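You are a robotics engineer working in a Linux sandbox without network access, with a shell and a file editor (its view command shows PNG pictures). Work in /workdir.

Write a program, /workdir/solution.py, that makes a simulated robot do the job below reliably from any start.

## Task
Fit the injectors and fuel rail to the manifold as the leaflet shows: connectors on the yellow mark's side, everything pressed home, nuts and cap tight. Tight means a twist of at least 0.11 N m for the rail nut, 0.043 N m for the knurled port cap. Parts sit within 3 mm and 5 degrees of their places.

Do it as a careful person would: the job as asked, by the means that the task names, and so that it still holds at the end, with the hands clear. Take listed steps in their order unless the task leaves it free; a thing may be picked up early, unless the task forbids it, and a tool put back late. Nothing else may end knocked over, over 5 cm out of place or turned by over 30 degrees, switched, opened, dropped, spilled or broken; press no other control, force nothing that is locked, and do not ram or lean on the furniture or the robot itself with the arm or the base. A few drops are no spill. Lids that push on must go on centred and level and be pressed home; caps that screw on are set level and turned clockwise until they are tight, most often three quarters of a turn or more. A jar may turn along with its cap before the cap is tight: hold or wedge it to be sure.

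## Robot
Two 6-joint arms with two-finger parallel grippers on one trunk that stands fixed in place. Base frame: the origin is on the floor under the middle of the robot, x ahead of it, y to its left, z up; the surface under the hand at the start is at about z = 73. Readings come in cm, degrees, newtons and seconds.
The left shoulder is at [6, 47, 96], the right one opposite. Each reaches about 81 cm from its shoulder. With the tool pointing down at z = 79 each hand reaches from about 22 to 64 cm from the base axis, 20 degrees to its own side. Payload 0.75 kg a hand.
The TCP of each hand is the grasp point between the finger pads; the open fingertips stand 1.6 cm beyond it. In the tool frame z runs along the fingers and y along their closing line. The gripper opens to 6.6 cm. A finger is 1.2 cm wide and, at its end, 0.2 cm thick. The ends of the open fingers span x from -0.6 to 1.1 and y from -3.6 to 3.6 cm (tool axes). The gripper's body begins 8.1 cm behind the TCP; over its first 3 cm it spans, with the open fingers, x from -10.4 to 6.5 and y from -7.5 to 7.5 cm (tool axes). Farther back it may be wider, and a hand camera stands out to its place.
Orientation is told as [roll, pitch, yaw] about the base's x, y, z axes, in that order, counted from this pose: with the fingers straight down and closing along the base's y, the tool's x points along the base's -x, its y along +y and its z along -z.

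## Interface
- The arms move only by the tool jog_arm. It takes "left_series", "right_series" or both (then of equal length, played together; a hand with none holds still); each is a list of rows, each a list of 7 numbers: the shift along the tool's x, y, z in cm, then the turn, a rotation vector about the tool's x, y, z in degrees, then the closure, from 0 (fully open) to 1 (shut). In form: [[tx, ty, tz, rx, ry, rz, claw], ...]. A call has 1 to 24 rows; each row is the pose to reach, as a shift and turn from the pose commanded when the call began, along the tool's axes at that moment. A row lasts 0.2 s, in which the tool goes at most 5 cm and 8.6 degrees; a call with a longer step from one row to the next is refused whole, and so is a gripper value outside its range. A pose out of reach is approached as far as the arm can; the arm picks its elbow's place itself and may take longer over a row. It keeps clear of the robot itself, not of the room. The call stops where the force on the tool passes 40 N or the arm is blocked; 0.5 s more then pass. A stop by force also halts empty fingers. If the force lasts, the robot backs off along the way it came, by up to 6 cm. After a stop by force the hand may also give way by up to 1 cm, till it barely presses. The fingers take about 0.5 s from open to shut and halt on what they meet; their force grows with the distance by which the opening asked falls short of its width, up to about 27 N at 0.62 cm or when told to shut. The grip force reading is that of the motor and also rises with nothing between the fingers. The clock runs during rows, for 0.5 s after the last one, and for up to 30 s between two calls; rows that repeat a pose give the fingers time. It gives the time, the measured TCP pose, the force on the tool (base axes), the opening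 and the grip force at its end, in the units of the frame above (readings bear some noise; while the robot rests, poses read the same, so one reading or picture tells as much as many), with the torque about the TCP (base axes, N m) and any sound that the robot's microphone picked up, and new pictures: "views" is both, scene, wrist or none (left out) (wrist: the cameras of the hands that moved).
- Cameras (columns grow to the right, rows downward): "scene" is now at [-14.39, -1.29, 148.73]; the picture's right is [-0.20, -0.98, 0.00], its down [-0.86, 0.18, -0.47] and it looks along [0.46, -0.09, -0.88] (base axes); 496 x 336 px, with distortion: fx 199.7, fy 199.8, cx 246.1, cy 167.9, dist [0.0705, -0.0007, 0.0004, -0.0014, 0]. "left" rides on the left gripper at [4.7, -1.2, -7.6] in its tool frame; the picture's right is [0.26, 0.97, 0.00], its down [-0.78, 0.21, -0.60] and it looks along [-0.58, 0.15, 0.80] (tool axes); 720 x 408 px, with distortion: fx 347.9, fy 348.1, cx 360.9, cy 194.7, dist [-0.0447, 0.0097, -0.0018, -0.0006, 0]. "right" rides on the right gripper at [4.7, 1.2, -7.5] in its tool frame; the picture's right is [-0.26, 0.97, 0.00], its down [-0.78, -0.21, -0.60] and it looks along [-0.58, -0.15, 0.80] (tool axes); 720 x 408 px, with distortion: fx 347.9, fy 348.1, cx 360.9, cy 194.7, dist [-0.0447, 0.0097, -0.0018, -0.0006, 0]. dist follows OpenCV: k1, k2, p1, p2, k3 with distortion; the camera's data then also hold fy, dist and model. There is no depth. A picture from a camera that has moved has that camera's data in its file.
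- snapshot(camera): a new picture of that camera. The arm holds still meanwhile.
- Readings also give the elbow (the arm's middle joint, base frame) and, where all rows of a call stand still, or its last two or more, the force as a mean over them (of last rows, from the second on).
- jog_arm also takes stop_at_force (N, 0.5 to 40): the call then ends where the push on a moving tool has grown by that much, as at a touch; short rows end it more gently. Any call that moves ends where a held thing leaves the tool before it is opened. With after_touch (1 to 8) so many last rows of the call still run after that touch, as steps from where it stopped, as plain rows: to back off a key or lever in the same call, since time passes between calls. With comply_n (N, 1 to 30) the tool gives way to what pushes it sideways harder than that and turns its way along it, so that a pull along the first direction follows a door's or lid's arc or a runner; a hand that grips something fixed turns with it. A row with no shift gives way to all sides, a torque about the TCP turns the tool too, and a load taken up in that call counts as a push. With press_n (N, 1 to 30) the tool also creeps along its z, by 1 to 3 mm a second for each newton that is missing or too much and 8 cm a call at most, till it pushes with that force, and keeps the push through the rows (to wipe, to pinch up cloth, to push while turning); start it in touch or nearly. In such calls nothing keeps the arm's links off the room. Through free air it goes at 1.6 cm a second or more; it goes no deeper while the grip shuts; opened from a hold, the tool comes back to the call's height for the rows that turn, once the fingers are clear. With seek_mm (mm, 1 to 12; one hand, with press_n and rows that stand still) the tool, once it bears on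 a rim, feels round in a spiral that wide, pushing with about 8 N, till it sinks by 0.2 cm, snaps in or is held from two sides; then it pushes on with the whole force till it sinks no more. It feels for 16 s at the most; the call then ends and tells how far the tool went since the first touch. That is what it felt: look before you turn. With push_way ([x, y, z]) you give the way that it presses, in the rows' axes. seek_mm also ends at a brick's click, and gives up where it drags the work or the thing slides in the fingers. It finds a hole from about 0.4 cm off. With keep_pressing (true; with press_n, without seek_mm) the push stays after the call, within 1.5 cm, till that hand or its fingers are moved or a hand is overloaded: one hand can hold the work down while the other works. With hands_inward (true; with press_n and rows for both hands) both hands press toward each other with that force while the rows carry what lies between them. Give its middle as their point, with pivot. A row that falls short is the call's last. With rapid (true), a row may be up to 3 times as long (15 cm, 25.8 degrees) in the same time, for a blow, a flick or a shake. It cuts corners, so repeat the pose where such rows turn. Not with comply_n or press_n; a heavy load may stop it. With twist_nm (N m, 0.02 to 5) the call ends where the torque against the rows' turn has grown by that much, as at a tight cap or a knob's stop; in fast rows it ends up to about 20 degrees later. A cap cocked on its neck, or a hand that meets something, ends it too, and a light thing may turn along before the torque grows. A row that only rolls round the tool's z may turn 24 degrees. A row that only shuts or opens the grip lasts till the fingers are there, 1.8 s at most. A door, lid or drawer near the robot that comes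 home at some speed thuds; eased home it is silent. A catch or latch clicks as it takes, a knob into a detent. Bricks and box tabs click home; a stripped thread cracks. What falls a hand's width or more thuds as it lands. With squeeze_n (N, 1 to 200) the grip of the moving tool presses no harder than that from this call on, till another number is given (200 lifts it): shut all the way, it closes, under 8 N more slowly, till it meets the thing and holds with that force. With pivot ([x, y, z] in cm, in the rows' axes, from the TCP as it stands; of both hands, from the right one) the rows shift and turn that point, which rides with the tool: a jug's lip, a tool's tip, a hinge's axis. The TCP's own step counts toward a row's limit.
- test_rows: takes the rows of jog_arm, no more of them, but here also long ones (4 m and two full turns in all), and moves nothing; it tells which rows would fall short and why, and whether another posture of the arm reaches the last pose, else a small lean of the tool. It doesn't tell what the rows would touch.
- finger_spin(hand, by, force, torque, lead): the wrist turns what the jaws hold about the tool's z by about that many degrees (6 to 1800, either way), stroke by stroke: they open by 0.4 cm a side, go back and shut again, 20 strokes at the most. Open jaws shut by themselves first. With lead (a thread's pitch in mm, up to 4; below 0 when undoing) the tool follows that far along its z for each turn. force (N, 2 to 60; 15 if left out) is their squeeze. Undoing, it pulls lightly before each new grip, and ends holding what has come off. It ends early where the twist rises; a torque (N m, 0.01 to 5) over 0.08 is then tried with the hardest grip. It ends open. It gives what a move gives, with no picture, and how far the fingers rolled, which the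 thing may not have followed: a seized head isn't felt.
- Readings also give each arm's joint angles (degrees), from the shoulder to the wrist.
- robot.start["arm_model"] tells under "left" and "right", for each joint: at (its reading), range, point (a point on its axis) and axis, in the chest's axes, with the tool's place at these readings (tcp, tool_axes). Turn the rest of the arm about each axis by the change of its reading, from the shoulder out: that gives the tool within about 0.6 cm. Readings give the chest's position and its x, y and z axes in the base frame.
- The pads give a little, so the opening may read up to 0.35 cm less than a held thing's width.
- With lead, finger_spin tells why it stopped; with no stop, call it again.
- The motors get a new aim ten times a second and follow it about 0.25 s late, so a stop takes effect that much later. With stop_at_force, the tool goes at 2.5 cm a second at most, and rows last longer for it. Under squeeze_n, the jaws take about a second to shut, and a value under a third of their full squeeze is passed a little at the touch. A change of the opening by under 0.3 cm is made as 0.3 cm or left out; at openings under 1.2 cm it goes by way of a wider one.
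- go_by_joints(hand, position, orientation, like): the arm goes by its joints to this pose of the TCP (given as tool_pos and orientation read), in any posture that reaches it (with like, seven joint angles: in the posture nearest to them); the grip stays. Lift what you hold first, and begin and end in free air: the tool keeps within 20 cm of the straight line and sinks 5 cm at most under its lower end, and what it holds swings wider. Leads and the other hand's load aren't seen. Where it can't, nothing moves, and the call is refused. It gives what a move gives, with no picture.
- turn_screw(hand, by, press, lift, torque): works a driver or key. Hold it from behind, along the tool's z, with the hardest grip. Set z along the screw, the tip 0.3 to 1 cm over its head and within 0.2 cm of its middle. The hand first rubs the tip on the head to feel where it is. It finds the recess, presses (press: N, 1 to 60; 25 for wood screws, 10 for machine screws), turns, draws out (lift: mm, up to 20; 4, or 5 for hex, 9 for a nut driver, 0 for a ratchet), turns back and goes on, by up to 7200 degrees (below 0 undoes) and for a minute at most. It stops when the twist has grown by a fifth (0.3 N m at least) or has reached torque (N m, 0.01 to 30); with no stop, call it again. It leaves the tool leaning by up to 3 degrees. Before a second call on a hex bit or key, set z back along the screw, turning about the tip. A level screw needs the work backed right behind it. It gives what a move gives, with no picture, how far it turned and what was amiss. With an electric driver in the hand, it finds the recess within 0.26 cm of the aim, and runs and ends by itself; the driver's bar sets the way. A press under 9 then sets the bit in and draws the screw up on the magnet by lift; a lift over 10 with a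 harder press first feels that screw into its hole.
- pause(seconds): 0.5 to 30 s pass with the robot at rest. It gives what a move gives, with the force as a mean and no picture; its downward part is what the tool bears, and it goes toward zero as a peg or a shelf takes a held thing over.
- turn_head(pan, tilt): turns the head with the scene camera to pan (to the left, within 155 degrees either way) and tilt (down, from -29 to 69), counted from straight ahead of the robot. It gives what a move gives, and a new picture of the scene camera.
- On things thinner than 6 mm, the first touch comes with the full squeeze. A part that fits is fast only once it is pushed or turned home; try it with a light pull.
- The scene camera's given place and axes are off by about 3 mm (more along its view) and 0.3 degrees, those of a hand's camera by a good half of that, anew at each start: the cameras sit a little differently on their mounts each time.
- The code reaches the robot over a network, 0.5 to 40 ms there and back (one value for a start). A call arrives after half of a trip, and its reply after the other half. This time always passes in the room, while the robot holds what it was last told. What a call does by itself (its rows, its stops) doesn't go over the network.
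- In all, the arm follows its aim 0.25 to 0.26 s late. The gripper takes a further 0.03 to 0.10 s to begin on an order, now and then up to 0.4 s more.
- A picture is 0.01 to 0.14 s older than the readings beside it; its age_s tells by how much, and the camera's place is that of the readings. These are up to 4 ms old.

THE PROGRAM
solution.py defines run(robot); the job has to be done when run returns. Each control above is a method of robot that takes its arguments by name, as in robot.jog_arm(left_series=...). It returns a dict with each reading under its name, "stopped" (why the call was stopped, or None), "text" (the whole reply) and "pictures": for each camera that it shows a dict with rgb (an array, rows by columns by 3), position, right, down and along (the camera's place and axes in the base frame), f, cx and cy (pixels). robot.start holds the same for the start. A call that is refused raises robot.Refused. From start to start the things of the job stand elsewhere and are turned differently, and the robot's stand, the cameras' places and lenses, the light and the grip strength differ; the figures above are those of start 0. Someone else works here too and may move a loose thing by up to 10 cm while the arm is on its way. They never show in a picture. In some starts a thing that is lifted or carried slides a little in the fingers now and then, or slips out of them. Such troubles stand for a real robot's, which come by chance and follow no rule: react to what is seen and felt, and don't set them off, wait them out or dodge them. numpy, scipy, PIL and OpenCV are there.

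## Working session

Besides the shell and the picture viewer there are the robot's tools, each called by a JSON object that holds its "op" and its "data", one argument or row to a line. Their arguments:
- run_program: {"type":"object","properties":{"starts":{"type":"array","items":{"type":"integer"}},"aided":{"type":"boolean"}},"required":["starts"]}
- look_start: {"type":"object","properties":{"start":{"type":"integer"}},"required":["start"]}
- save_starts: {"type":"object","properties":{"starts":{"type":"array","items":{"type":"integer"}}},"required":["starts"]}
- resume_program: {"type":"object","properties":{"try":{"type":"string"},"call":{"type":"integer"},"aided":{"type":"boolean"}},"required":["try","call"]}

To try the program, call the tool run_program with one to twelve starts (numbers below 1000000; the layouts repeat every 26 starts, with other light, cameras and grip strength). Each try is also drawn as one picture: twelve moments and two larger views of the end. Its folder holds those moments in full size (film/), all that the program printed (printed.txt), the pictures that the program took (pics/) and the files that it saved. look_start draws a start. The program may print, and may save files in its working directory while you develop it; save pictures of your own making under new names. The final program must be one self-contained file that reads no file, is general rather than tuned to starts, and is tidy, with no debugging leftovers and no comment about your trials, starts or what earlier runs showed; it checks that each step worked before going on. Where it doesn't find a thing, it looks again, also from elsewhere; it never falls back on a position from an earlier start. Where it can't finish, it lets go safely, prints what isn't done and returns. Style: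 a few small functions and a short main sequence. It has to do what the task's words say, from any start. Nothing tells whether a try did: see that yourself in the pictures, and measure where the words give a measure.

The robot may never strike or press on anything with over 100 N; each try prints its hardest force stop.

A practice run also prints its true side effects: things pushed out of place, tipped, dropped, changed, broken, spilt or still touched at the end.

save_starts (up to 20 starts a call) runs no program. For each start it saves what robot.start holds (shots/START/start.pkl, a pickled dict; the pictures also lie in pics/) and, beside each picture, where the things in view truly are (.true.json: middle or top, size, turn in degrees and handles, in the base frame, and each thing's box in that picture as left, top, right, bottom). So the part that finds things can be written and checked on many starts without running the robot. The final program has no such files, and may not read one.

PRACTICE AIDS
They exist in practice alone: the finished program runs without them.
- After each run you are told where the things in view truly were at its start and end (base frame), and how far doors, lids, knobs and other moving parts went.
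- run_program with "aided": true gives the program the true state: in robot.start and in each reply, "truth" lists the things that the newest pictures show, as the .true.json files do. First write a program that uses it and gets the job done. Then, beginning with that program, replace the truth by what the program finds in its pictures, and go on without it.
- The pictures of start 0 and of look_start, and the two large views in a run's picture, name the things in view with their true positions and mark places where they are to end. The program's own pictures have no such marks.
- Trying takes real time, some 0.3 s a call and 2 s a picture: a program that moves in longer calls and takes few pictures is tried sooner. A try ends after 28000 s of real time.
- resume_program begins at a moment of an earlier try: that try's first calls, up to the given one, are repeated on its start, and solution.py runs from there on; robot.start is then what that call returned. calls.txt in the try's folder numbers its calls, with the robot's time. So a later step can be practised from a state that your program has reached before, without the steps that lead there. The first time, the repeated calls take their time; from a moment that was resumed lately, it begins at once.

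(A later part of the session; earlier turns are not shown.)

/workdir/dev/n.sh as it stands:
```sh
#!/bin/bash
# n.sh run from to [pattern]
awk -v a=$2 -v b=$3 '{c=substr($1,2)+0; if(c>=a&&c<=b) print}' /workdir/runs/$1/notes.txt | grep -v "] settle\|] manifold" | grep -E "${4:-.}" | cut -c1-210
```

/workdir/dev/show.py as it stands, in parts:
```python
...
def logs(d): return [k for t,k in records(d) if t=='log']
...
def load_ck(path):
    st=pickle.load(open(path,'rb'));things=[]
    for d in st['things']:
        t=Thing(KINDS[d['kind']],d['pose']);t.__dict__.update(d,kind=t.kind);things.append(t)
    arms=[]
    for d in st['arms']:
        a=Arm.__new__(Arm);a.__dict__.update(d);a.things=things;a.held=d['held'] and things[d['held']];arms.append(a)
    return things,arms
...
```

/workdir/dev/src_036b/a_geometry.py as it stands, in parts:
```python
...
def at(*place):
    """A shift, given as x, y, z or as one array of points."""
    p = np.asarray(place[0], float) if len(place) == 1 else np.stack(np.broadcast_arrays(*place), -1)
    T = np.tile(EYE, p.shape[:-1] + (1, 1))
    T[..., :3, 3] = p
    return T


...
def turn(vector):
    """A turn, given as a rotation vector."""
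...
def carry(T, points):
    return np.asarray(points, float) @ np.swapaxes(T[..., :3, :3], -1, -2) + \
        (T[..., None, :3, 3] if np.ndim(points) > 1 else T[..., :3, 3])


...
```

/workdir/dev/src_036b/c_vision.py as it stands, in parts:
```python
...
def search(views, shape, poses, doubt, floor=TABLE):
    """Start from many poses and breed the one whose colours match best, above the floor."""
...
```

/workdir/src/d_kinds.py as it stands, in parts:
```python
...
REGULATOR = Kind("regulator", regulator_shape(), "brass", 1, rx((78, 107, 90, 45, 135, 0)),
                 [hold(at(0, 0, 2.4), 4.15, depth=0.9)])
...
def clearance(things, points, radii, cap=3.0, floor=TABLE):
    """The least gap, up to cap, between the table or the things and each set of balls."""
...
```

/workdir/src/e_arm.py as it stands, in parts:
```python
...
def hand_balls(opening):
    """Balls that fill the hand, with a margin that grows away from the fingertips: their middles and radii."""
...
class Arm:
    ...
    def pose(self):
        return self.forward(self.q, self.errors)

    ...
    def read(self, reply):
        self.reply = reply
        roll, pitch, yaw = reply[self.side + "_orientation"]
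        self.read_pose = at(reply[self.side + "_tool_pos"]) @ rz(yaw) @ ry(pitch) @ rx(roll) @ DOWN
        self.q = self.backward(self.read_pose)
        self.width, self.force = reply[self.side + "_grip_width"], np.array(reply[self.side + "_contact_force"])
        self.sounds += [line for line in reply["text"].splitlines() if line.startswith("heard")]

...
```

```bash
cd /workdir; cp -r src dev/src_038; cat > dev/t100.py <<'E'
import glob,re,sys,os
for d in sorted(glob.glob(f'runs/{sys.argv[1]}_*')):
    out=[];y=None;pend=None
    for l in open(d+'/notes.txt'):
        w=l.split()
        if len(w)<3: continue
        if 'check seat' in l:
            if 'check seat inj' in l:
                y=float(re.search(r'(\S+)( \|.*)?$',l.strip())[1]) if '|' not in l else float(l.split('|')[0].split()[-1])
                if pend: out.append(f'{pend}>{y:.1f}');pend=None
            else: y=None
        if 'DONE' in l: y=None
        if w[1]=='push' and y is not None:
            f=re.search(r'\[(.*?)\]',l[l.index('push'):])[1].split()[-1]
            pend=(pend or f'{y:.1f}')+f'({f[:-1]}N)'
    print(os.path.basename(d),*out)
E
python3 dev/t100.py 038; for r in 28 30 32 33 42 47 50; do echo == $r; grep -E "\] pull |pop" runs/038_start$r/notes.txt | head -11 | cut -c1-80 | tail -5; done
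```

```text
038_start28 0.3(19N)>0.4 1.4(13N)>2.0 -0.3(16N)>-0.1 0.2(21N)>8.2 0.4(19N)>0.2
038_start30 0.2(17N)>0.5 -0.2(19N)>-0.0 0.7(17N)>0.4 -1.4(11N)>6.5
038_start32 0.8(10N)>0.5 -2.0(18N)>-1.3 -1.6(16N)>-1.5 -1.1(17N)>7.3 -0.7(18N)>-0.7
038_start33 -0.7(19N)>-0.6 0.1(12N)>0.4 1.6(17N)>1.3 0.5(22N)>8.5
038_start38 0.1(17N)>0.2 -0.2(19N)>-0.5 -0.7(18N)>-1.5 0.5(17N)>8.4 0.9(17N)>1.1
038_start39
038_start41 0.7(13N)>0.9 -1.8(14N)>-1.1 -0.2(15N)>0.6 -0.9(18N)>7.0 0.2(15N)>0.4
038_start42 0.0(10N)>0.8 0.2(20N)>0.5 -1.6(16N)>-1.7 1.4(19N)>9.8
038_start47 -0.2(17N)>0.5 0.4(17N)>1.0 0.3(19N)>0.5 0.1(12N)>8.7 -0.5(10N)>-0.2
038_start48 1.2(15N)>1.1 0.0(21N)>1.2 1.1(12N)>1.3 0.0(18N)>8.0 0.6(12N)>0.5
038_start50 1.5(17N)>1.5 0.3(21N)>0.6 -0.5(19N)>-0.7 -0.9(19N)>7.1 -0.1(15N)>0.2
038_start51 1.2(23N)>1.6 -0.7(15N)>-0.1 1.6(16N)>1.5 -0.8(17N)>7.3 -0.7(17N)>0.1
== 28
[934] pull 14 0.02 [ -5.3  -5.2 -13.2] 1.2
[935] pull 17 0.02 [-12.9  -9.9 -15.8] 1.2
[936] pull 20 0.02 [-12.5  -9.6 -20. ] 1.2
[937]    ! jog_arm heard: pop
[937] pull 23 1.63 [ 1.2  0.2 -6.7] 1.2
== 30
[841] pull 26 0.07 [ -0.1   0.7 -22.9] 1.21
[842] pull 29 0.15 [ -0.3  -0.5 -23.1] 1.21
[843] pull 32 0.35 [ -5.7  -6.1 -26.3] 1.21
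[844] pull 35 0.36 [  0.   -1.  -25.9] 1.21
[866] pull 8 -0.01 [ 2.6  2.3 -3. ] 1.21
== 32
[926]    ! jog_arm heard: pop
[926] pull 17 0.43 [ 4.3  3.4 -6.3] 1.2
[927] pull 20 0.6 [ 2.   0.1 -9.6] 1.2
[928] pull 23 0.86 [ 1.6  0.8 -9.6] 1.2
[929] pull 26 1.42 [ 5.9  2.6 -6.8] 1.2
== 33
[878] pull 26 -0.01 [  0.6  -0.1 -24. ] 1.23
[879] pull 29 0.1 [  7.    5.4 -22.2] 1.23
[880] pull 32 0.11 [ -3.7  -2.6 -27.3] 1.23
[881] pull 35 0.12 [  2.5   1.  -27.4] 1.23
[904] pull 8 0.0 [-9.4 -7.5 -5.3] 1.23
== 42
[839] pull 26 0.06 [  1.6   1.4 -23.2] 1.22
[840] pull 29 0.15 [ -1.8  -1.7 -24.5] 1.22
[841] pull 32 0.23 [ -0.9  -0.5 -26.6] 1.22
[842] pull 35 0.28 [  3.5   4.6 -27.1] 1.22
[864] pull 8 0.01 [-10.2 -10.3  -6.7] 1.22
== 47
[1029] pull 20 0.0 [  8.5   6.2 -12.4] 1.23
[1030] pull 23 0.01 [ -0.1   0.8 -18.5] 1.23
[1031] pull 26 0.01 [  5.1   2.9 -20.3] 1.23
[1032]    ! jog_arm heard: pop
[1032] pull 29 2.21 [-2.  -0.8 -7.2] 1.23
== 50
[848] pull 17 0.32 [-4.2 -0.8 -6. ] 1.22
[849] pull 20 0.35 [-2.4  0.1 -7.7] 1.22
[850] pull 23 0.47 [ 2.4  1.4 -7.9] 1.22
[851] pull 26 0.71 [ 0.3  1.  -9.9] 1.22
[852] pull 29 0.93 [-0.6  1.8 -9.8] 1.22
```

```bash
cd /workdir; dev/n.sh 038_start39 0 420
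```

```text
[3] overview [ 41.41 -24.95  72.99] 0.68 [ 59.23 -28.35  72.99] -5.19 0.85
[39] left 9 [ 1.15 -0.09 -0.17 -2.68 -0.32  0.04 -0.11  0.21  0.2  -0.86 -0.04  0.  ]
[90] right 9 [ 0.04  0.39 -0.2   2.    1.3  -2.87  0.19 -0.13  0.01  0.55 -0.53  0.09]
[130] find rail missing 0 [0.49]
[130] find board missing 0 [0.72]
[130] find regulator missing 0 [0.54]
[130] find injector missing 0 [0.42 0.43 0.38 0.36]
[130] find seal missing 0 [0.6  0.03 0.6  0.56 0.64]
[130] find spacer missing 0 [0.73 0.19 0.73]
[130] find nut missing 0 [0.32 0.45]
[130] find cap missing 0 [0.   0.56]
[130] CHECKPOINT before nut cpu 60
[137] inspect nut [0.38] [ 54.83 -28.81  73.08] 0.02 | true [54.9, -29.0] z [73.0, 74.0] tilt 0 yaw 99 mine-true [-0.1  0.2  0.1]
[137] plan nut right relay cost 0.63 3.68 pitch 2.91 top False hold w1.50s0.1
[140] hover 0.73 0.65 [-0.02 -0.04 -0.07] [-0.2   0.33  0.  ]
[143] hover 0.7 0.64 [-0.03  0.   -0.05] [ 0.09  0.41 -0.  ]
[147] shut 1.31 32.6 [ 0.06 -0.1   0.06] [0.47 0.41 0.36]
[150] in hand 0.94 [0.08 0.01 0.02] [0.14 1.55 0.04]
[150]    in hand 1 | true [54.9, -28.9] z [76.1, 77.2] tilt 3 yaw 89 mine-true [-0.1  0.1 -0.1]
[155] in hand 0.89 [ 0.02 -0.01 -0.05] [ 0.16 -1.47  0.  ]
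[155]    in hand 3 | true [30.1, -3.9] z [75.4, 76.5] tilt 3 yaw -155 mine-true [-0.3 -0.1 -0. ]
[162] CHECKPOINT before seal cpu 63
[168] inspect seal [0.63] [27.09 -0.14 73.05] 0.07 | true [27.4, 0.0] z [73.0, 74.1] tilt 0 yaw 120 mine-true [-0.3 -0.1  0.1]
[168] plan seal right direct cost 0.0 1.54 pitch 22.5 top True hold w1.85s0.0
[171] hover 0.69 0.89 [0.   0.06 0.05] [0.26 1.11 0.  ]
[174] hover 0.67 0.89 [0.01 0.02 0.03] [ 0.19  0.59 -0.  ]
[177] shut 1.69 4.7 [0.04 0.13 0.02] [-0.19  0.37  0.08]
[180] in hand 0.88 [-0.04 -0.01 -0.21] [-0.42 -3.06 -0.29]
[180]    in hand 2 | true [27.5, 0.2] z [76.1, 77.2] tilt 0 yaw 120 mine-true [-0.3 -0.1 -0.1]
[184] in hand 0.73 [0.02 0.   0.07] [0.09 1.93 0.07]
[184]    in hand 2 | true [41.4, -13.1] z [80.1, 81.3] tilt 2 yaw -24 mine-true [-0.2  0.  -0.1]
[188] in hand 0.74 [ 0.  0. -0.] [-0.17 -0.12 -0.01]
[188]    in hand 0 | true [41.6, -13.0] z [78.4, 79.6] tilt 1 yaw -24 mine-true [-0.2  0.1 -0.1]
[192] in hand 0.68 [-0.03 -0.04  0.01] [-0.29  1.04  0.12]
[192]    in hand 1 | true [41.5, -13.1] z [77.2, 78.4] tilt 2 yaw -24 mine-true [-0.2  0.1 -0. ]
[192] lowered [0.   0.01 0.46] [0.7 0.5 5.9]
[196] push 5.5 [ 3. 10. 15.] [0.18 0.3  0.31] [ 0.13 -0.06] [ 1.5  1.3 20.9]
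[202] before press | true [41.6, -13.1] z [76.8, 78.3] tilt 13 yaw -26 mine-true [-0.3  0.2 -0.3]
[212] push 4.4 [ 5.  9. 16. 20. 22.] [0.26 0.51 0.56 0.59 0.63] [-0.16  0.05] [ 0.4 -0.9 26.5]
[213] pressed -0.26 tilt 24.27
[220] check seat seal True 2 0.91 0.66 [0.02 0.01 0.01] 3 -0.0 | true [41.5, -13.0] z [76.8, 77.9] tilt 0 yaw -26 mine-true [-0.2  0.   0. ]
[220] DONE seal | true [41.5, -13.0] z [76.8, 77.9] tilt 0 yaw -26 mine-true [-0.2  0.1  0. ]
[220] CHECKPOINT before seal cpu 66
[226] inspect seal [0.59] [53.73  1.58 73.  ] 0.22 | true [54.1, 1.4] z [73.0, 74.1] tilt 0 yaw 72 mine-true [-0.4  0.2  0.1]
[226] plan seal left relay cost 1.11 4.54 pitch 22.5 top False hold w1.85s0.0
[230] hover 0.7 0.91 [ 0.18 -0.1  -0.11] [-0.17 -0.88  0.  ]
[233] hover 0.69 0.93 [ 0.09 -0.03 -0.1 ] [-0.36 -0.92  0.  ]
[241] shut 1.72 3.7 [ 0.08 -0.02  0.04] [ 0.15 -0.03 -0.16]
[244] in hand 0.94 [ 0.19  0.05 -0.08] [ 0.22 -0.69  0.4 ]
[244]    in hand 2 | true [54.0, 1.5] z [75.7, 76.8] tilt 0 yaw 72 mine-true [ 0.   0.  -0.3]
[247] in hand 0.87 [-0.05  0.   -0.12] [-0.36  1.38  0.05]
[247]    in hand 2 | true [27.1, 0.5] z [76.2, 77.3] tilt 1 yaw -17 mine-true [-0.4 -0.4 -0.2]
[261] inspect seal [0.62] [26.85  0.41 73.04] 0.04 | true [27.1, 0.4] z [73.0, 74.1] tilt 0 yaw -17 mine-true [-0.2  0.   0.1]
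[261] plan seal right direct cost 0.0 1.54 pitch 22.5 top True hold w1.85s0.0
[265] hover 0.68 0.89 [-0.05 -0.03  0.09] [0.51 1.11 0.  ]
[268] hover 0.66 0.89 [-0.    0.01  0.01] [0.17 0.83 0.  ]
[272] shut 1.72 3.2 [ 0.12  0.05 -0.1 ] [-0.07  0.13 -0.14]
[275] in hand 0.9 [-0.06 -0.   -0.22] [-0.23 -3.26  0.1 ]
[275]    in hand 2 | true [27.1, 0.5] z [76.1, 77.2] tilt 0 yaw -17 mine-true [-0.3 -0.1 -0.1]
[278] in hand 0.79 [ 0.   -0.01 -0.02] [-0.07 -0.06  0.01]
[278]    in hand 1 | true [41.0, -21.2] z [80.0, 81.2] tilt 3 yaw -8 mine-true [-0.   0.1 -0.2]
[283] in hand 0.74 [ 0.    0.   -0.05] [-0.17 -0.34 -0.01]
[283]    in hand 0 | true [41.6, -20.9] z [78.4, 79.6] tilt 3 yaw -8 mine-true [-0.1  0.  -0.3]
[290] in hand 0.71 [-0.04  0.02 -0.03] [-0.34 -3.33 -0.3 ]
[290]    in hand 3 | true [41.5, -20.9] z [77.3, 78.6] tilt 3 yaw -8 mine-true [-0.1  0.1 -0.2]
[290] lowered [0.01 0.07 0.41] [1.5 0.5 4. ]
[294] push 2.6 [ 4. 11. 17.] [0.12 0.32 0.42] [-0.04 -0.08] [-5.3 -2.5 19.3]
[301] before press | true [41.5, -21.0] z [76.8, 78.0] tilt 3 yaw -8 mine-true [-0.1  0.1 -0.1]
[308] UNSETTLED [0.08 0.08 0.08 0.16 0.19]
[313] push 4.7 [ 5. 12. 16. 22.] [0.1  0.28 0.41 0.46] [-0.11  0.09] [ 4.   2.8 26.2]
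[314] pressed -0.12 tilt 23.79
[322] check seat seal True 2 0.9 0.71 [-0.07  0.01  0.02] 1 -119.64 | true [41.4, -21.0] z [76.8, 77.9] tilt 0 yaw -9 mine-true [-0.1  0.1  0. ]
[322] DONE seal | true [41.4, -21.0] z [76.8, 77.9] tilt 0 yaw -9 mine-true [-0.   0.1  0. ]
[322] CHECKPOINT before seal cpu 70
[328] inspect seal [0.58] [29.27  6.25 73.06] 0.01 | true [29.7, 6.2] z [73.0, 74.1] tilt 0 yaw -22 mine-true [-0.4  0.1  0.1]
[328] plan seal right direct cost 0.0 1.54 pitch 22.5 top True hold w1.85s0.0
[331] hover 0.68 0.87 [ 0.03 -0.06  0.08] [0.9 0.7 0. ]
[334] hover 0.67 0.89 [ 0.   -0.01  0.04] [0.62 0.69 0.  ]
[339] shut 1.72 4.1 [0.05 0.02 0.01] [-0.09  0.07  0.25]
[342] in hand 0.91 [ 0.    0.01 -0.12] [-0.16 -0.74 -0.01]
[342]    in hand 2 | true [29.6, 6.2] z [76.0, 77.1] tilt 0 yaw -22 mine-true [-0.3 -0.1  0. ]
[346] in hand 0.69 [-0.02 -0.02 -0.11] [ 0.27 -0.44  0.01]
[346]    in hand 1 | true [41.2, -29.1] z [80.2, 81.4] tilt 2 yaw -136 mine-true [-0.1  0.  -0.1]
[350] in hand 0.74 [-0. -0. -0.] [ 0.05 -1.33  0.  ]
[350]    in hand 1 | true [41.5, -28.8] z [78.3, 79.4] tilt 1 yaw -137 mine-true [-0.1  0.  -0.1]
[359] in hand 0.66 [-0.01 -0.02  0.03] [0.32 0.71 0.  ]
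[359]    in hand 1 | true [41.4, -29.0] z [77.2, 78.4] tilt 2 yaw -136 mine-true [-0.   0.1 -0.1]
[359] lowered [-0.05  0.    0.45] [1.2 1.6 4.8]
[363] push 4.0 [ 7.  9. 16.] [0.09 0.31 0.34] [-0.04  0.03] [ 4.3  2.9 19.5]
[369] before press | true [41.4, -29.0] z [77.0, 78.2] tilt 2 yaw -137 mine-true [ 0.   0.1 -0.3]
[380] push 5.6 [ 8.  8. 15. 19. 20. 22.] [0.05 0.3  0.4  0.55 0.58 0.58] [ 0.08 -0.04] [ 7.   2.2 27.9]
[381] pressed -0.18 tilt 24.05
[388] check seat seal True 2 0.9 0.66 [ 0.03 -0.02 -0.03] 2 -101.66 | true [41.5, -29.0] z [76.8, 77.9] tilt 0 yaw -137 mine-true [-0.  0. -0.]
[388] DONE seal | true [41.5, -29.0] z [76.8, 77.9] tilt 0 yaw -137 mine-true [-0.1  0.1  0. ]
[388] CHECKPOINT before seal cpu 73
[396] inspect seal [0.63] [54.78 19.15 72.99] 0.41 | true [55.3, 19.0] z [73.0, 74.1] tilt 0 yaw 106 mine-true [-0.5  0.1  0. ]
[396] plan seal left relay cost 0.0 4.54 pitch 22.5 top False hold w1.85s0.0
[399] hover 0.7 0.91 [ 0.14 -0.04 -0.11] [-0.14 -0.83 -0.  ]
[402] hover 0.7 0.92 [ 0.04 -0.01 -0.03] [-0.15 -0.68 -0.  ]
[408] shut 1.72 3.7 [0.03 0.02 0.07] [-0.07 -0.28 -0.14]
[411] in hand 0.93 [ 0.21  0.06 -0.17] [ 0.12 -0.42  0.34]
[411]    in hand 3 | true [55.3, 19.1] z [76.0, 77.1] tilt 0 yaw 106 mine-true [-0.1  0.1 -0.3]
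[414] in hand 0.87 [0.01 0.   0.04] [-0.32  3.06  0.17]
[414]    in hand 4 | true [29.6, 4.9] z [76.0, 77.3] tilt 3 yaw 5 mine-true [-0.4 -0.4 -0.3]
```

```bash
cd /workdir; dev/n.sh 038_start39 414 520; python3 dev/show.py 038_start39 414-470 full; grep -n "moved\|someone" runs/038_start39/printed.txt runs/038_start39/calls.txt | head
```

```text
[414] in hand 0.87 [0.01 0.   0.04] [-0.32  3.06  0.17]
[414]    in hand 4 | true [29.6, 4.9] z [76.0, 77.3] tilt 3 yaw 5 mine-true [-0.4 -0.4 -0.3]
[427] inspect seal [0.64] [29.65  4.39 73.  ] 0.38 | true [30.0, 4.4] z [73.0, 74.1] tilt 0 yaw 5 mine-true [-0.3 -0.   0. ]
[427] plan seal right direct cost 0.0 1.54 pitch 22.5 top True hold w1.85s0.0
[430]    ! pause heard: thud, thud, thud
[431] hover 0.16 0.23 [-0.07  0.03  0.03] [ 0.07 -0.05  0.  ]
[431] TROUBLE the seal is no longer where it was
[431] CHECKPOINT trouble cpu 76
[437] inspect seal [0.03 0.05 0.05] [28.03  3.59 73.94] 89.97 | true [69.6, 206.6] z [0.0, 1.1] tilt 0 yaw -136 mine-true [ -39.9 -202.2   73. ]
[446] find seal missing 1 [-1. -1.]
[499] TROUBLE no loose seal was found
[499] CHECKPOINT trouble cpu 79
```

View /workdir/v/o.jpg

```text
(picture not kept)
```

```bash
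cd /workdir; cat > dev/t101.py <<'E'
exec(open('/workdir/dev/show.py').read().split("if __name")[0])
things,arms=load_ck('runs/038_start39/ck_431.pkl');A=arms[1];A.sounds=[];reg=[t for t in things if t.kind is REGULATOR]
LG={c:(n,kw,rep) for c,n,kw,rep,ex in logs('038_start39')}
for c in (428,429):
    prev=LG[426][2] if c==428 else LG[428][2];A.read(dict(prev,text=''));R=np.array(LG[c][1]['right_series'])
    P=A.pose@at(R[:,:3])@turn(R[:,3:6]);print(c,clearance(reg,carry(P,hand_balls(2.85)[0]),hand_balls(2.85)[1],9,-99).round(1),LG[c][2]['right_contact_force'])
E
python3 dev/t101.py; for r in 28 32 38 41 47 48 50 51; do echo == $r; dev/n.sh 038_start$r 0 9999 "HOOK|plan roll|inspect rail|plan rail|TROUBLE|DONE rail" | cut -c1-150; done
```

```text
== 28
[913] TROUBLE the injector has turned as it went home
[1082] HOOK 60
[1088] inspect rail [0.56] [ 37.69 -14.73  72.93] 0.41 | true [38.4, -13.0] z [73.0, 77.7] tilt 0 yaw -68 mine-true [ 0.1 -1.1 -0. ]
[1088] plan roll right False 0.04 0.41 0.0
[1123] inspect rail [0.62] [ 58.49 -33.98  72.8 ] 0.63 | true [57.3, -31.4] z [73.0, 77.7] tilt 0 yaw -11 mine-true [ 0.4 -1.1 -0.1]
[1123] plan roll right True 0.02 0.63 0.63
[1146] inspect rail [0.53] [ 57.68 -35.48  73.9 ] 90.14 | true [55.6, -37.4] z [73.0, 79.5] tilt 90 yaw -12 mine-true [ 0.8 -0.5 -0.3]
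[1146] HOOK done
[1152] inspect rail [0.51] [ 57.7  -35.49  73.95] 89.81 | true [55.6, -37.4] z [73.0, 79.5] tilt 90 yaw -12 mine-true [ 0.8 -0.5 -0.2]
[1152] plan roll right True 0.02 89.81 89.81
[1175] inspect rail [0.59] [ 57.99 -34.61  72.75] 0.54 | true [56.9, -32.0] z [73.0, 77.7] tilt 0 yaw -13 mine-true [ 0.3 -1.3 -0.2]
[1175] plan rail right direct cost 0.33 0.36 pitch 7.5 top True hold w2.20s0.0
[1253] DONE rail | true [48.6, -4.1] z [81.8, 86.5] tilt 0 yaw -90 mine-true [ 1.1 -0.3 -0.1]
== 32
[902] TROUBLE the injector has turned as it went home
[1063] inspect rail [0.51] [33.32 -9.53 72.96] 0.28 | true [34.8, -9.0] z [73.0, 77.7] tilt 0 yaw -72 mine-true [-0.4  0.2  0. ]
[1063] plan rail right direct cost 0.06 0.18 pitch 15.0 top True hold w2.20s0.0
[1134] DONE rail | true [43.6, -9.1] z [81.8, 86.5] tilt 0 yaw -90 mine-true [ 0.2  0.7 -0.1]
== 38
[819] TROUBLE the injector has turned as it went home
[974] inspect rail [0.55] [ 28.03 -34.34  72.91] 0.17 | true [29.6, -33.6] z [73.0, 77.7] tilt 0 yaw -101 mine-true [-0.  0. -0.]
[974] plan rail right direct cost 0.0 0.14 pitch 22.5 top True hold w2.20s0.0
[1039] DONE rail | true [43.6, -24.1] z [81.8, 86.5] tilt 0 yaw -90 mine-true [ 0.5 -0.  -0. ]
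== 41
[915] TROUBLE the injector has turned as it went home
[946] TROUBLE the left arm was stopped: stopped in row 5 (left hand): the force on the tool passed its limit at 40 N (the readings are from after the 
[1167] HOOK 130
[1173] inspect rail [0.53] [41.74 -3.54 72.95] 1.58 | true [43.7, -3.1] z [73.0, 77.7] tilt 0 yaw -92 mine-true [-0.   0.4 -0. ]
[1173] plan roll right False 0.0 1.58 0.0
[1208] inspect rail [0.58] [ 52.16 -36.13  72.98] 0.26 | true [54.3, -37.5] z [73.0, 77.7] tilt 0 yaw -137 mine-true [-1.8  1.7 -0. ]
[1208] plan roll right True 0.0 0.26 0.26
[1214] HOOK done
[1214] TROUBLE the rail is no longer where it was
[1220] inspect rail [0.57] [ 52.2  -36.16  72.96] 0.12 | true [54.3, -37.5] z [73.0, 77.7] tilt 0 yaw -137 mine-true [-1.7  1.7 -0. ]
[1220] plan rail right direct cost 2.73 4.5 pitch 37.5 top True hold w2.20s2.4
[1298] DONE rail | true [58.6, 0.9] z [81.8, 86.5] tilt 0 yaw -90 mine-true [ 0.2  0.3 -0.1]
[1334] TROUBLE the right arm cannot reach that far
[1379] TROUBLE the fingers missed the nut
[1626] TROUBLE the nut has slid too far in the fingers
[1928] TROUBLE the fingers missed the nut
[1942] TROUBLE the fingers missed the nut
== 47
[1006] TROUBLE the injector has turned as it went home
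[1173] inspect rail [0.52] [38.24  4.48 72.81] 0.26 | true [35.5, 3.9] z [73.0, 77.7] tilt 0 yaw 84 mine-true [ 1.  -0.3 -0.1]
[1173] plan rail right direct cost 1.5 0.41 pitch 7.5 top True hold w2.20s0.0
[1253] DONE rail | true [48.6, -9.1] z [81.8, 86.5] tilt 0 yaw -90 mine-true [ 0.4 -0.2 -0.1]
== 48
[810] TROUBLE the injector has turned as it went home
[961] inspect rail [0.54] [27.39 -5.2  72.92] 0.15 | true [29.5, -4.1] z [73.0, 77.7] tilt 0 yaw -89 mine-true [-0.  -0.2 -0. ]
[961] plan rail right direct cost 0.0 0.18 pitch 15.0 top True hold w2.20s0.0
[1029] DONE rail | true [43.6, -4.1] z [81.8, 86.5] tilt 0 yaw -90 mine-true [ 0.1 -0.2 -0.1]
== 50
[586] TROUBLE the injector is no longer where it was
[724] TROUBLE the fingers missed the injector
[826] TROUBLE the injector has turned as it went home
[1013] HOOK 130
[1020] inspect rail [0.52] [ 34.7  -24.48  72.86] 0.72 | true [38.1, -24.9] z [73.0, 77.7] tilt 0 yaw -95 mine-true [-1.9  1.2 -0.1]
[1020] plan roll right False 6.22 0.72 0.0
[1055] inspect rail [0.58] [33.21 13.36 72.77] 0.39 | true [28.9, 11.4] z [73.0, 77.7] tilt 0 yaw 85 mine-true [ 2.8  1.2 -0.2]
[1055] plan roll left True 0.99 0.39 0.39
[1075] HOOK done
[1075] TROUBLE the fingers missed the rail
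[1084] inspect rail [0.57] [33.26 13.4  72.76] 0.29 | true [28.9, 11.4] z [73.0, 77.7] tilt 0 yaw 85 mine-true [ 2.8  1.2 -0.2]
[1084] plan rail right direct cost 0.8 0.37 pitch 22.5 top True hold w2.20s0.0
[1155] DONE rail | true [43.6, -24.1] z [81.8, 86.5] tilt 0 yaw -90 mine-true [-1.4  0.6 -0.1]
== 51
[792] TROUBLE the injector has turned as it went home
[943] HOOK 130
[949] inspect rail [0.49] [ 41.32 -33.76  72.9 ] 0.87 | true [44.0, -33.1] z [73.0, 77.7] tilt 0 yaw -87 mine-true [-0.7  0.2 -0.1]
[949] plan roll right False 0.0 0.87 0.0
[977] inspect rail [0.58] [ 47.46 -42.89  72.95] 0.59 | true [48.0, -45.6] z [73.0, 77.7] tilt 0 yaw 158 mine-true [ 0.1  2.  -0. ]
[977] plan roll right True 0.0 0.59 0.59
[998] inspect rail [0.42] [ 47.76 -42.03  74.03] 89.78 | true [50.0, -40.5] z [73.0, 79.5] tilt 90 yaw 159 mine-true [-0.7  1.  -0.1]
[998] plan roll right False 0.0 89.78 90.0
[1028] inspect rail [0.45] [ 47.65 -38.93  74.19] 90.06 | true [46.1, -40.8] z [73.0, 79.5] tilt 90 yaw -33 mine-true [-0.3 -0.2  0. ]
[1028] plan roll right True 0.0 90.06 90.06
[1049] inspect rail [0.45] [ 43.51 -45.27  77.58] 164.01 | true [42.5, -46.4] z [71.5, 77.9] tilt 164 yaw -32 mine-true [0.9 1.7 0.7]
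[1049] HOOK done
[1055] inspect rail [0.48] [ 43.56 -45.24  77.39] 165.5 | true [42.5, -46.4] z [71.5, 77.9] tilt 164 yaw -32 mine-true [0.9 1.7 0.5]
[1055] plan roll right False 0.0 165.5 180.0
[1084] inspect rail [0.45] [ 53.24 -43.54  77.38] 178.65 | true [53.0, -46.2] z [72.7, 77.7] tilt 179 yaw 5 mine-true [-0.6  0.7 -0.1]
[1084] plan roll right True 0.0 178.65 178.65
[1105] inspect rail [0.34] [ 53.04 -38.81  74.04] 89.23 | true [52.8, -41.5] z [73.0, 79.5] tilt 90 yaw 3 mine-true [-0.5  0.3 -0.1]
[1105] plan roll right True 0.0 89.23 89.23
[1127] inspect rail [0.44] [ 53.27 -37.59  73.09] 4.1 | true [52.8, -36.0] z [73.0, 78.2] tilt 5 yaw 2 mine-true [-0.4  0.2 -0.2]
[1127] plan rail right direct cost 0.09 0.18 pitch 15.0 top True hold w2.20s0.0
[1196] DONE rail | true [53.6, -9.1] z [81.8, 86.5] tilt 0 yaw -90 mine-true [-0.5  0.3 -0.1]
[1340] TROUBLE the right arm was stopped: stopped in row 7 (right hand): the force on the tool passed its limit at 40 N (the readings are from after tTraceback (most recent call last):
  File "/workdir/dev/t101.py", line 5, in <module>
    prev=LG[426][2] if c==428 else LG[428][2];A.read(dict(prev,text=''));R=np.array(LG[c][1]['right_series'])
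                                                                                    ~~~~~~~~^^^^^^^^^^^^^^^^
KeyError: 'right_series'
```

```bash
cd /workdir; sed -i 's/for c in (428,429):/for c in (429,):/' dev/t101.py; python3 dev/t101.py; dev/n.sh 038_start41 925 1000 | cut -c1-170; dev/n.sh 038_start41 1208 1214;  dev/n.sh 038_start50 1055 1075; dev/n.sh 038_start50 575 600; dev/n.sh 038_start50 700 730; dev/n.sh 038_start42 0 700 "TROUBLE"
```

```text
429 [9.  9.  9.  9.  9.  9.  9.  9.  9.  9.  9.  9.  9.  9.  9.  9.  9.  8.9 7.4 7.  7.7 8.7] [-6.7, -11.6, 3.4]
[927] check seat injector True 2 0.85 0.71 [0.05 0.01 0.1 ] 1 6.73 | true [55.5, 11.9] z [76.1, 83.1] tilt 0 yaw -84 mine-true [0.2 0.3 0.1]
[927] plan stroke left 0.06 15.0 1
[935] pull 8 -0.0 [-9.3  6.9 -3.1] 1.21
[936] pull 11 -0.0 [-14.5  10.6  -6.5] 1.21
[937] pull 14 0.02 [ 3.6 -2.3 -9.8] 1.21
[938] pull 17 0.02 [-12.5   8.2 -11.9] 1.21
[939] pull 20 0.11 [  2.4  -2.3 -14. ] 1.21
[940] pull 23 0.11 [-11.    8.  -18.6] 1.21
[941] pull 26 0.26 [  4.4  -2.6 -15.8] 1.21
[942] pull 29 0.56 [ -4.6   3.5 -19.9] 1.21
[943] pull 32 1.03 [ -6.    3.3 -23. ] 0.9
[945] SLID 0.55 [-0.61  0.01 -1.  ] [ 0.48  1.98 -0.59]
[945]    in hand 1 | true [55.5, 11.9] z [76.1, 83.1] tilt 0 yaw -84 mine-true [0.2 0.3 0.1]
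[946]    ! jog_arm heard: pop | stopped in row 5 (left hand): the force on the tool passed its limit at 40 N (the readings are from after the stop); 
[946] TROUBLE the left arm was stopped: stopped in row 5 (left hand): the force on the tool passed its limit at 40 N (the readings are from after the stop); the commanded
[946] CHECKPOINT trouble cpu 124
[947] travel room 0.72 0.52
[950] SLID 0.83 [-0.06  0.09 -0.04] [-1.11 -2.72  6.88]
[950]    in hand 14 | true [48.3, 11.8] z [75.5, 83.2] tilt 13 yaw 129 mine-true [-0.2  0.5 -0.1]
[963] inspect injector [0.08 0.1  0.1 ] [46.76 17.46 74.22] 89.53 | true [49.0, 15.3] z [70.9, 77.5] tilt 61 yaw -119 mine-true [-0.5 -3.2  2.3]
[972] find injector missing 0 [0.46]
[978] inspect injector [0.5] [52.21 13.88 73.43] 61.47 | true [49.0, 15.3] z [70.9, 77.5] tilt 61 yaw -119 mine-true [0.5 0.1 0.9]
[978] plan injector left direct cost 0.0 0.92 pitch 37.5 top True hold w1.25s0.0
[981] hover 0.7 0.71 [ 0.01  0.06 -0.05] [-0.1   0.25  0.01]
[984] hover 0.71 0.62 [-0.01 -0.   -0.  ] [ 0.04  0.1  -0.03]
[988] shut 1.21 31.3 [0.01 0.04 0.12] [ 0.17 -0.02  0.05]
[991] in hand 0.63 [-0.08  0.    0.  ] [-3.76 -1.78 -0.16]
[991]    in hand 66 | true [49.1, 15.2] z [74.2, 80.4] tilt 65 yaw -118 mine-true [0.5 0.2 0.7]
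[994] in hand 0.74 [ 0.01 -0.02  0.06] [-0.33  0.09 -0.08]
[994]    in hand 1 | true [55.5, 12.1] z [80.9, 87.9] tilt 0 yaw -90 mine-true [0.3 0.3 0.1]
[999] in hand 0.74 [ 0.01 -0.01  0.02] [ 0.05  0.03 -0.04]
[999]    in hand 0 | true [55.5, 11.9] z [78.6, 85.7] tilt 1 yaw -90 mine-true [0.2 0.4 0.1]
[1208] inspect rail [0.58] [ 52.16 -36.13  72.98] 0.26 | true [54.3, -37.5] z [73.0, 77.7] tilt 0 yaw -137 mine-true [-1.8  1.7 -0. ]
[1208] plan roll right True 0.0 0.26 0.26
[1211] hover 0.42 0.85 [-0.1   0.21  0.03] [ 2.43  1.59 -0.34]
[1214] hover 0.36 0.84 [-0.    0.02 -0.09] [-0.62 -0.85 -0.09]
[1214] HOOK done
[1214] TROUBLE the rail is no longer where it was
[1214] CHECKPOINT trouble cpu 163
[1055] inspect rail [0.58] [33.21 13.36 72.77] 0.39 | true [28.9, 11.4] z [73.0, 77.7] tilt 0 yaw 85 mine-true [ 2.8  1.2 -0.2]
[1055] plan roll left True 0.99 0.39 0.39
[1055] travel room 0.83 0.63
[1058] hover 0.52 0.83 [-0.02  0.07  0.01] [ 0.46 -0.14  0.24]
[1059]    ! jog_arm left hand out of reach, approached as far as the arm can: row 3 (row 3: the arm would meet the robot's body; short by 1.6 cm and 1.0 degrees)
[1061] hover 0.49 0.82 [ 0.1  -0.   -0.06] [-0.03 -0.34  0.06]
[1062]    ! jog_arm left hand out of reach, approached as far as the arm can: row 2 (row 2: the arm would meet the robot's body; short by 1.1 cm and 0.0 degrees)
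[1063]    ! jog_arm left hand out of reach, approached as far as the arm can: row 3 (row 3: the arm would meet the robot's body; short by 1.5 cm and 0.0 degrees)
[1064]    ! jog_arm left hand out of reach, approached as far as the arm can: row 1 (row 1: the arm would meet the robot's body; short by 0.6 cm and 1.0 degrees)
[1065]    ! jog_arm left hand out of reach, approached as far as the arm can: row 1 (row 1: the arm would meet the robot's body; short by 1.6 cm and 1.0 degrees)
[1066]    ! jog_arm left hand out of reach, approached as far as the arm can: row 1 (row 1: the arm would meet the robot's body; short by 0.4 cm and 1.0 degrees)
[1067]    ! jog_arm left hand out of reach, approached as far as the arm can: row 3 (row 3: the arm would meet the robot's body; short by 0.6 cm and 1.0 degrees)
[1068]    ! jog_arm left hand out of reach, approached as far as the arm can: row 3 (row 3: the arm would meet the robot's body; short by 0.4 cm and 0.0 degrees)
[1068] UNSETTLED [1.92 1.92 1.86 1.65 1.61]
[1069]    ! jog_arm left hand out of reach, approached as far as the arm can: row 3 (row 3: the arm would meet the robot's body; short by 0.3 cm and 0.0 degrees)
[1070]    ! jog_arm left hand out of reach, approached as far as the arm can: row 1 (row 1: the arm would meet the robot's body; short by 0.8 cm and 1.0 degrees)
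[1071]    ! jog_arm left hand out of reach, approached as far as the arm can: row 1 (row 1: the arm would meet the robot's body; short by 2.2 cm and 1.0 degrees)
[1072]    ! jog_arm left hand out of reach, approached as far as the arm can: row 1 (row 1: the arm would meet the robot's body; short by 0.7 cm and 1.0 degrees)
[1073]    ! jog_arm left hand out of reach, approached as far as the arm can: row 1 (row 1: the arm would meet the robot's body; short by 0.4 cm and 1.0 degrees)
[1074]    ! jog_arm left hand out of reach, approached as far as the arm can: row 3 (row 3: the arm would meet the robot's body; short by 0.7 cm and 1.0 degrees)
[1074] UNSETTLED [1.97 1.97 1.97 1.97 1.98]
[1075] width 0.0 2.4
[1075] HOOK done
[1075] TROUBLE the fingers missed the rail
[1075] CHECKPOINT trouble cpu 207
[576] check seat injector True 2 0.83 0.61 [0.07 0.03 0.08] 0 0.58 | true [40.5, -21.0] z [76.1, 83.1] tilt 0 yaw -90 mine-true [-0.8  0.7  0.1]
[576] DONE injector | true [40.5, -21.0] z [76.1, 83.1] tilt 0 yaw -90 mine-true [-0.8  0.7 -0. ]
[576] CHECKPOINT before injector cpu 117
[583] inspect injector [0.45] [31.86 14.74 73.76] 90.08 | true [29.2, 16.8] z [73.0, 74.7] tilt 90 yaw -27 mine-true [ 2.9  1.4 -0.1]
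[583] plan injector left relay cost 0.0 4.19 pitch 90.0 top False hold w1.65s0.0
[586] hover 0.0 -0.64 [-0.04 -0.07 -0.03] [-0.02 -0.05  0.12]
[586] TROUBLE the injector is no longer where it was
[586] CHECKPOINT trouble cpu 122
[592] inspect injector [0.49] [39.82 15.43 73.74] 90.25 | true [37.6, 18.3] z [73.0, 74.7] tilt 90 yaw -35 mine-true [ 3.2  0.4 -0.2]
[592] plan injector left relay cost 0.0 4.17 pitch 90.0 top False hold w0.85s0.0
[595] hover 0.63 0.77 [-0.03  0.    0.03] [-0.07  0.1  -0.23]
[598] hover 0.62 0.77 [ 0.    0.04 -0.07] [-0.02  0.21  0.02]
[705] find injector missing 0 [0.35]
[711] inspect injector [0.43] [25.93  7.37 73.77] 90.15 | true [24.4, 9.0] z [73.0, 74.7] tilt 90 yaw 164 mine-true [ 2.5  1.6 -0.1]
[711] plan injector left relay cost 0.0 3.78 pitch 90.0 top False hold w1.65s0.0
[714] hover 0.61 0.74 [-0.08  0.01 -0.  ] [-0.31  0.    0.22]
[717] hover 0.6 0.73 [-0.02 -0.03  0.1 ] [-0.25  0.2  -0.06]
[718]    ! jog_arm left hand out of reach, approached as far as the arm can: row 1 (row 1: the arm would meet the robot's body; short by 0.3 cm and 0.0 degrees)
[719]    ! jog_arm left hand out of reach, approached as far as the arm can: row 4 (row 4: the arm would meet the robot's body; short by 0.6 cm and 0.0 degrees)
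[720]    ! jog_arm left hand out of reach, approached as far as the arm can: row 4 (row 4: the arm would meet the robot's body; short by 0.8 cm and 0.0 degrees)
[721]    ! jog_arm left hand out of reach, approached as far as the arm can: row 4 (row 4: the arm would meet the robot's body; short by 0.4 cm and 0.0 degrees)
[723] UNSETTLED [0.35 0.34 0.73 0.56 0.56]
[724] width 0.0 1.65
[724] TROUBLE the fingers missed the injector
[724] CHECKPOINT trouble cpu 158
[359] TROUBLE the left arm was stopped: stopped in row 2 (left hand): the force on the tool passed its limit at 40 N (the readings are from after the stop); the commanded pose is now the measured one
```

```bash
cd /workdir; dev/n.sh 038_start41 1298 2000 | grep -v "stroke 0\|  in hand\|hover" | cut -c1-170; dev/n.sh 038_start51 1310 1375 | cut -c1-170
```

```text
[1298] check seat rail True 2 0.82 0.65 [ 0.    0.07 -0.02] 1 -0.11 | true [58.6, 0.9] z [81.8, 86.5] tilt 0 yaw -90 mine-true [ 0.1  0.3 -0.1]
[1298] DONE rail | true [58.6, 0.9] z [81.8, 86.5] tilt 0 yaw -90 mine-true [ 0.2  0.3 -0.1]
[1298] CHECKPOINT before nut cpu 168
[1306] inspect nut [0.45] [ 47.3  -31.32  73.02] 0.04 | true [47.2, -31.7] z [73.0, 74.0] tilt 0 yaw 5 mine-true [0.1 0.4 0. ]
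[1306] plan nut right direct cost 0.11 5.92 pitch 30.0 top False hold w1.50s0.0
[1316] shut 1.33 31.1 [ 0.02 -0.07  0.01] [ 0.03 -0.01  0.03]
[1319] in hand 0.95 [-0.05 -0.01  0.06] [-0.19 -0.07 -0.05]
[1323] in hand 0.98 [ 0.04  0.   -0.03] [0.21 0.22 0.33]
[1327] in hand 0.98 [-0.04  0.01  0.02] [ 0.18 -0.27  0.02]
[1331] set down [0.11 0.02 0.62] [-18.8 -16.5   1.2]
[1332] pulled 0.01 [-16.9 -17.2  -5.7]
[1334] TROUBLE the right arm cannot reach that far
[1334] CHECKPOINT trouble cpu 170
[1340] check seat nut True 2 0.8 0.72 [0.08 0.01 0.55] 1 104.23 | true [60.7, -8.0] z [85.7, 86.7] tilt 0 yaw 89 mine-true [ 0.2  0.3 -0.1]
[1340] plan stroke right 0.33 37.5 5
[1378] UNSETTLED [  0.2  -12.9    0.14]
[1379] width 0.0 1.5
[1379] TROUBLE the fingers missed the nut
[1379] CHECKPOINT trouble cpu 171
[1387] check seat nut True 2 0.77 0.68 [0.01 0.01 0.52] 1 42.61 | true [60.7, -8.0] z [85.6, 86.6] tilt 0 yaw 87 mine-true [0.1 0.3 0. ]
[1387] plan stroke right 0.31 37.5 5
[1505] stroke -0.02 (0 w1.33 M0.15 d0.00) (-75 w1.33 M0.15 d0.09)
[1510] stroke -0.05 (0 w1.33 M-0.13 d0.00) (-75 w1.33 M0.15 d0.11)
[1515] stroke -0.08 (0 w1.33 M-0.15 d0.00) (-75 w1.33 M0.20 d0.12)
[1520] stroke -0.1 (-0 w1.33 M0.06 d0.00) (-75 w1.33 M0.14 d0.09)
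[1525] stroke -0.13 (-0 w1.33 M0.04 d0.00) (-75 w1.33 M0.13 d0.11)
[1530] stroke -0.15 (-0 w1.33 M-0.06 d0.00) (-75 w1.33 M0.12 d0.12)
[1535] stroke -0.18 (-0 w1.33 M-0.01 d0.00) (-75 w1.33 M0.16 d0.10)
[1540] stroke -0.21 (-0 w1.33 M0.13 d0.00) (-75 w1.33 M0.13 d0.13)
[1545] stroke -0.23 (0 w1.33 M0.15 d0.00) (-74 w1.36 M0.36 d0.11)
[1551] stroke -0.24 (0 w1.36 M-0.04 d0.00) (-10 w1.33 M-0.05 d0.06*) (-11 w1.33 M0.02 d0.06*)
[1557] stroke -0.24 (-0 w1.36 M-0.11 d0.00) (-11 w1.33 M0.01 d0.14*) (-11 w1.33 M-0.04 d0.17*)
[1563] stroke -0.24 (0 w1.36 M-0.22 d0.00) (-11 w1.33 M-0.05 d0.06*) (-12 w1.33 M0.04 d0.08*)
[1571] check seat nut True 2 0.76 0.71 [ 0.   -0.03 -0.03] 1 51.84 | true [60.7, -8.0] z [85.0, 86.0] tilt 0 yaw 156 mine-true [0.1 0.3 0.1]
[1571] DONE nut | true [60.7, -8.0] z [85.0, 86.0] tilt 0 yaw 156 mine-true [0.1 0.3 0.1]
[1571] CHECKPOINT before nut cpu 173
[1577] inspect nut [0.41] [ 37.09 -21.78  73.06] 0.41 | true [37.0, -22.1] z [73.0, 74.0] tilt 0 yaw -41 mine-true [0.1 0.3 0.1]
[1577] plan nut right relay cost 0.04 8.88 pitch 22.5 top False hold w1.50s0.0
[1586] shut 1.48 31.1 [-0.02 -0.02  0.07] [ 0.14 -0.04  0.06]
[1589] in hand 0.91 [0.   0.   0.03] [ 0.29  0.11 -0.02]
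[1592] in hand 0.96 [-0. -0. -0.] [ 0.06 -0.19 -0.08]
[1605] inspect nut [0.46] [38.21 -0.43 73.  ] 0.34 | true [38.1, -0.8] z [73.0, 74.0] tilt 0 yaw -92 mine-true [0.1 0.4 0. ]
[1605] plan nut left direct cost 0.17 5.59 pitch 30.0 top False hold w1.50s0.0
[1615] shut 1.48 30.7 [-0.02  0.16  0.07] [-0.2  -0.   -0.21]
[1618] in hand 0.95 [ 0.03 -0.01  0.05] [-0.05 -0.5   0.1 ]
[1621] in hand 0.88 [-0.06 -0.    0.03] [-0.23 -1.72 -0.04]
[1626] in hand 0.89 [-0.04 -0.01  0.11] [-0.12 -3.8   0.02]
[1626] TROUBLE the nut has slid too far in the fingers
[1626] CHECKPOINT trouble cpu 176
[1626] travel room 0.98 0.78
[1629] SLID 0.82 [ 0.07  0.   -0.06] [-0.12 -7.51  0.36]
[1642] inspect nut [0.49] [48.67  6.53 73.12] 0.56 | true [48.6, 6.1] z [73.0, 74.0] tilt 0 yaw -37 mine-true [0.1 0.4 0.1]
[1642] plan nut left direct cost 0.04 5.78 pitch 30.0 top False hold w1.50s0.0
[1651] shut 1.33 30.7 [ 0.01 -0.11  0.1 ] [-0.08 -0.04  0.36]
[1654] in hand 0.87 [0.08 0.01 0.07] [-0.19 -0.4  -0.05]
[1657] in hand 0.85 [-0.11 -0.02  0.07] [ 0.11 -0.18 -0.26]
[1663] in hand 0.92 [ 0.    0.01 -0.01] [-0.33  0.23 -0.22]
[1668] UNSETTLED [0.16 0.16 0.12 0.17 0.14]
[1670] set down [ 0.07 -0.18  1.03] [-19.4  11.8  -0.6]
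[1671] pulled 0.47 [ 4.2 -2.6 -8.3]
[1675] SLID 0.87 [ 0.17  0.02 -0.05] [0.65 8.36 0.04]
[1683] set down [ 0.16 -0.18  0.62] [-18.4  10.6   1.4]
[1684] pulled 0.04 [  7.8  -5.8 -13.3]
[1687] plan stroke left 0.51 37.5 5
[1834] stroke -0.02 (0 w1.33 M-0.09 d0.00) (-75 w1.33 M0.09 d0.01)
[1839] stroke -0.04 (0 w1.48 M0.11 d0.00) (-75 w1.48 M0.18 d0.04)
[1844] stroke -0.07 (-0 w1.33 M0.22 d0.00) (-75 w1.33 M0.12 d0.05)
[1849] stroke -0.09 (-0 w1.33 M-0.15 d0.00) (-75 w1.33 M0.18 d0.01)
[1854] stroke -0.12 (-0 w1.44 M-0.21 d0.00) (-75 w1.33 M0.17 d0.02)
[1859] stroke -0.15 (0 w1.33 M0.23 d0.00) (-75 w1.33 M0.13 d0.03)
[1864] stroke -0.17 (-0 w1.33 M0.18 d0.00) (-75 w1.33 M0.13 d0.03)
[1869] stroke -0.2 (0 w1.33 M-0.08 d0.00) (-74 w1.48 M0.34 d0.10)
[1876] stroke -0.22 (0 w1.40 M0.36 d0.00) (-74 w1.48 M0.30 d0.05)
[1882] stroke -0.22 (0 w1.36 M-0.08 d0.00) (-0 w1.36 M-0.01 d0.08*) (-1 w1.40 M0.01 d0.08*)
[1888] stroke -0.25 (0 w1.36 M0.37 d0.00) (-74 w1.48 M0.29 d0.03)
[1893] stroke -0.28 (-0 w1.36 M0.33 d0.00) (-74 w1.48 M0.38 d0.02)
[1898] stroke -0.3 (0 w1.36 M0.27 d0.00) (-74 w1.48 M0.37 d0.03)
[1903] stroke -0.33 (-0 w1.33 M0.32 d0.00) (-74 w1.48 M0.38 d0.04)
[1909] stroke -0.35 (-0 w1.36 M0.27 d0.00) (-74 w1.48 M0.34 d0.18)
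[1914] stroke -0.38 (0 w1.33 M0.30 d0.00) (-75 w1.48 M0.40 d0.13)
[1921] stroke -0.38 (-0 w1.33 M-0.04 d0.00) (-0 w1.33 M-0.04 d0.10*) (-1 w1.33 M-0.06 d0.14*)
[1928] width 2.34 1.5
[1928] TROUBLE the fingers missed the nut
[1928] CHECKPOINT trouble cpu 179
[1936] check seat nut True 2 0.79 0.71 [ 0.02  0.02 -0.1 ] 2 54.97 | true [60.7, 8.0] z [85.0, 86.0] tilt 0 yaw -26 mine-true [ 0.2  0.3 -0. ]
[1936] plan stroke left 0.95 37.5 4
[1942] width 2.34 1.5
[1942] TROUBLE the fingers missed the nut
[1942] CHECKPOINT trouble cpu 180
[1950] check seat nut True 2 0.8 0.7 [ 0.01  0.01 -0.07] 0 -0.0 | true [60.7, 8.0] z [85.0, 86.0] tilt 0 yaw -26 mine-true [0.2 0.3 0. ]
[1950] plan stroke left 1.03 37.5 5
[1959] stroke -0.09 (0 w1.33 M0.23 d0.00) (-74 w1.44 M0.32 d0.08)
[1965] stroke -0.09 (0 w1.33 M-0.08 d0.00) (-0 w1.33 M-0.04 d0.10*) (-1 w1.33 M-0.04 d0.13*)
[1971] stroke -0.09 (-0 w1.33 M0.05 d0.00) (-0 w1.33 M-0.12 d0.03*) (-1 w1.36 M-0.01 d0.03*)
[1978] stroke -0.09 (-0 w1.33 M-0.08 d0.00) (-0 w1.33 M-0.12 d0.04*) (-1 w1.36 M0.04 d0.09*)
[1985] check seat nut True 2 0.8 0.71 [-0.    0.01 -0.09] 1 60.9 | true [60.7, 8.0] z [85.0, 86.0] tilt 0 yaw -27 mine-true [0.2 0.3 0. ]
[1985] DONE nut | true [60.7, 8.0] z [85.0, 86.0] tilt 0 yaw -27 mine-true [0.2 0.3 0.1]
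[1985] CHECKPOINT before regulator cpu 181
[1991] inspect regulator [0.49] [67.96 26.25 75.08] 90.21 | true [70.0, 27.3] z [73.0, 77.1] tilt 90 yaw -147 mine-true [ 0.1  0.2 -0. ]
[1991] plan regulator left relay cost 1.16 7.12 pitch 112.5 top False hold w4.15s0.0
[1315] stroke 0.27 (-0 w1.43 M-0.09 d0.00) (-75 w1.32 M0.09 d0.02)
[1321] stroke 0.24 (0 w1.46 M-0.09 d0.00) (-75 w1.32 M0.09 d0.10)
[1326] stroke 0.22 (-0 w1.32 M-0.05 d0.00) (-75 w1.32 M0.07 d0.07)
[1331] stroke 0.19 (0 w1.46 M0.10 d0.00) (-75 w1.32 M0.05 d0.09)
[1339] stroke 0.17 (-0 w1.51 M-0.01 d0.00) (-75 w1.51 M0.17 d0.07)
[1340]    ! jog_arm stopped in row 7 (right hand): the force on the tool passed its limit at 40 N (the readings are from after the stop); 
[1340] TROUBLE the right arm was stopped: stopped in row 7 (right hand): the force on the tool passed its limit at 40 N (the readings are from after the stop); the comman
[1340] CHECKPOINT trouble cpu 175
[1341] travel room 0.95 0.75
[1347] check seat nut True 2 0.78 0.68 [0.04 0.02 0.14] 1 0.01 | true [55.7, -2.0] z [85.3, 86.3] tilt 0 yaw -60 mine-true [-0.4  0.4 -0.1]
[1347] plan stroke right 0.51 37.5 5
[1356] stroke 0.11 (-0 w1.32 M0.05 d0.00) (-75 w1.32 M0.08 d0.11)
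[1361] stroke 0.08 (0 w1.46 M0.00 d0.00) (-75 w1.32 M0.09 d0.06)
[1366] stroke 0.06 (0 w1.49 M0.12 d0.00) (-75 w1.49 M0.06 d0.07)
[1372] stroke 0.03 (-0 w1.32 M-0.12 d0.00) (-75 w1.32 M0.11 d0.08)
```

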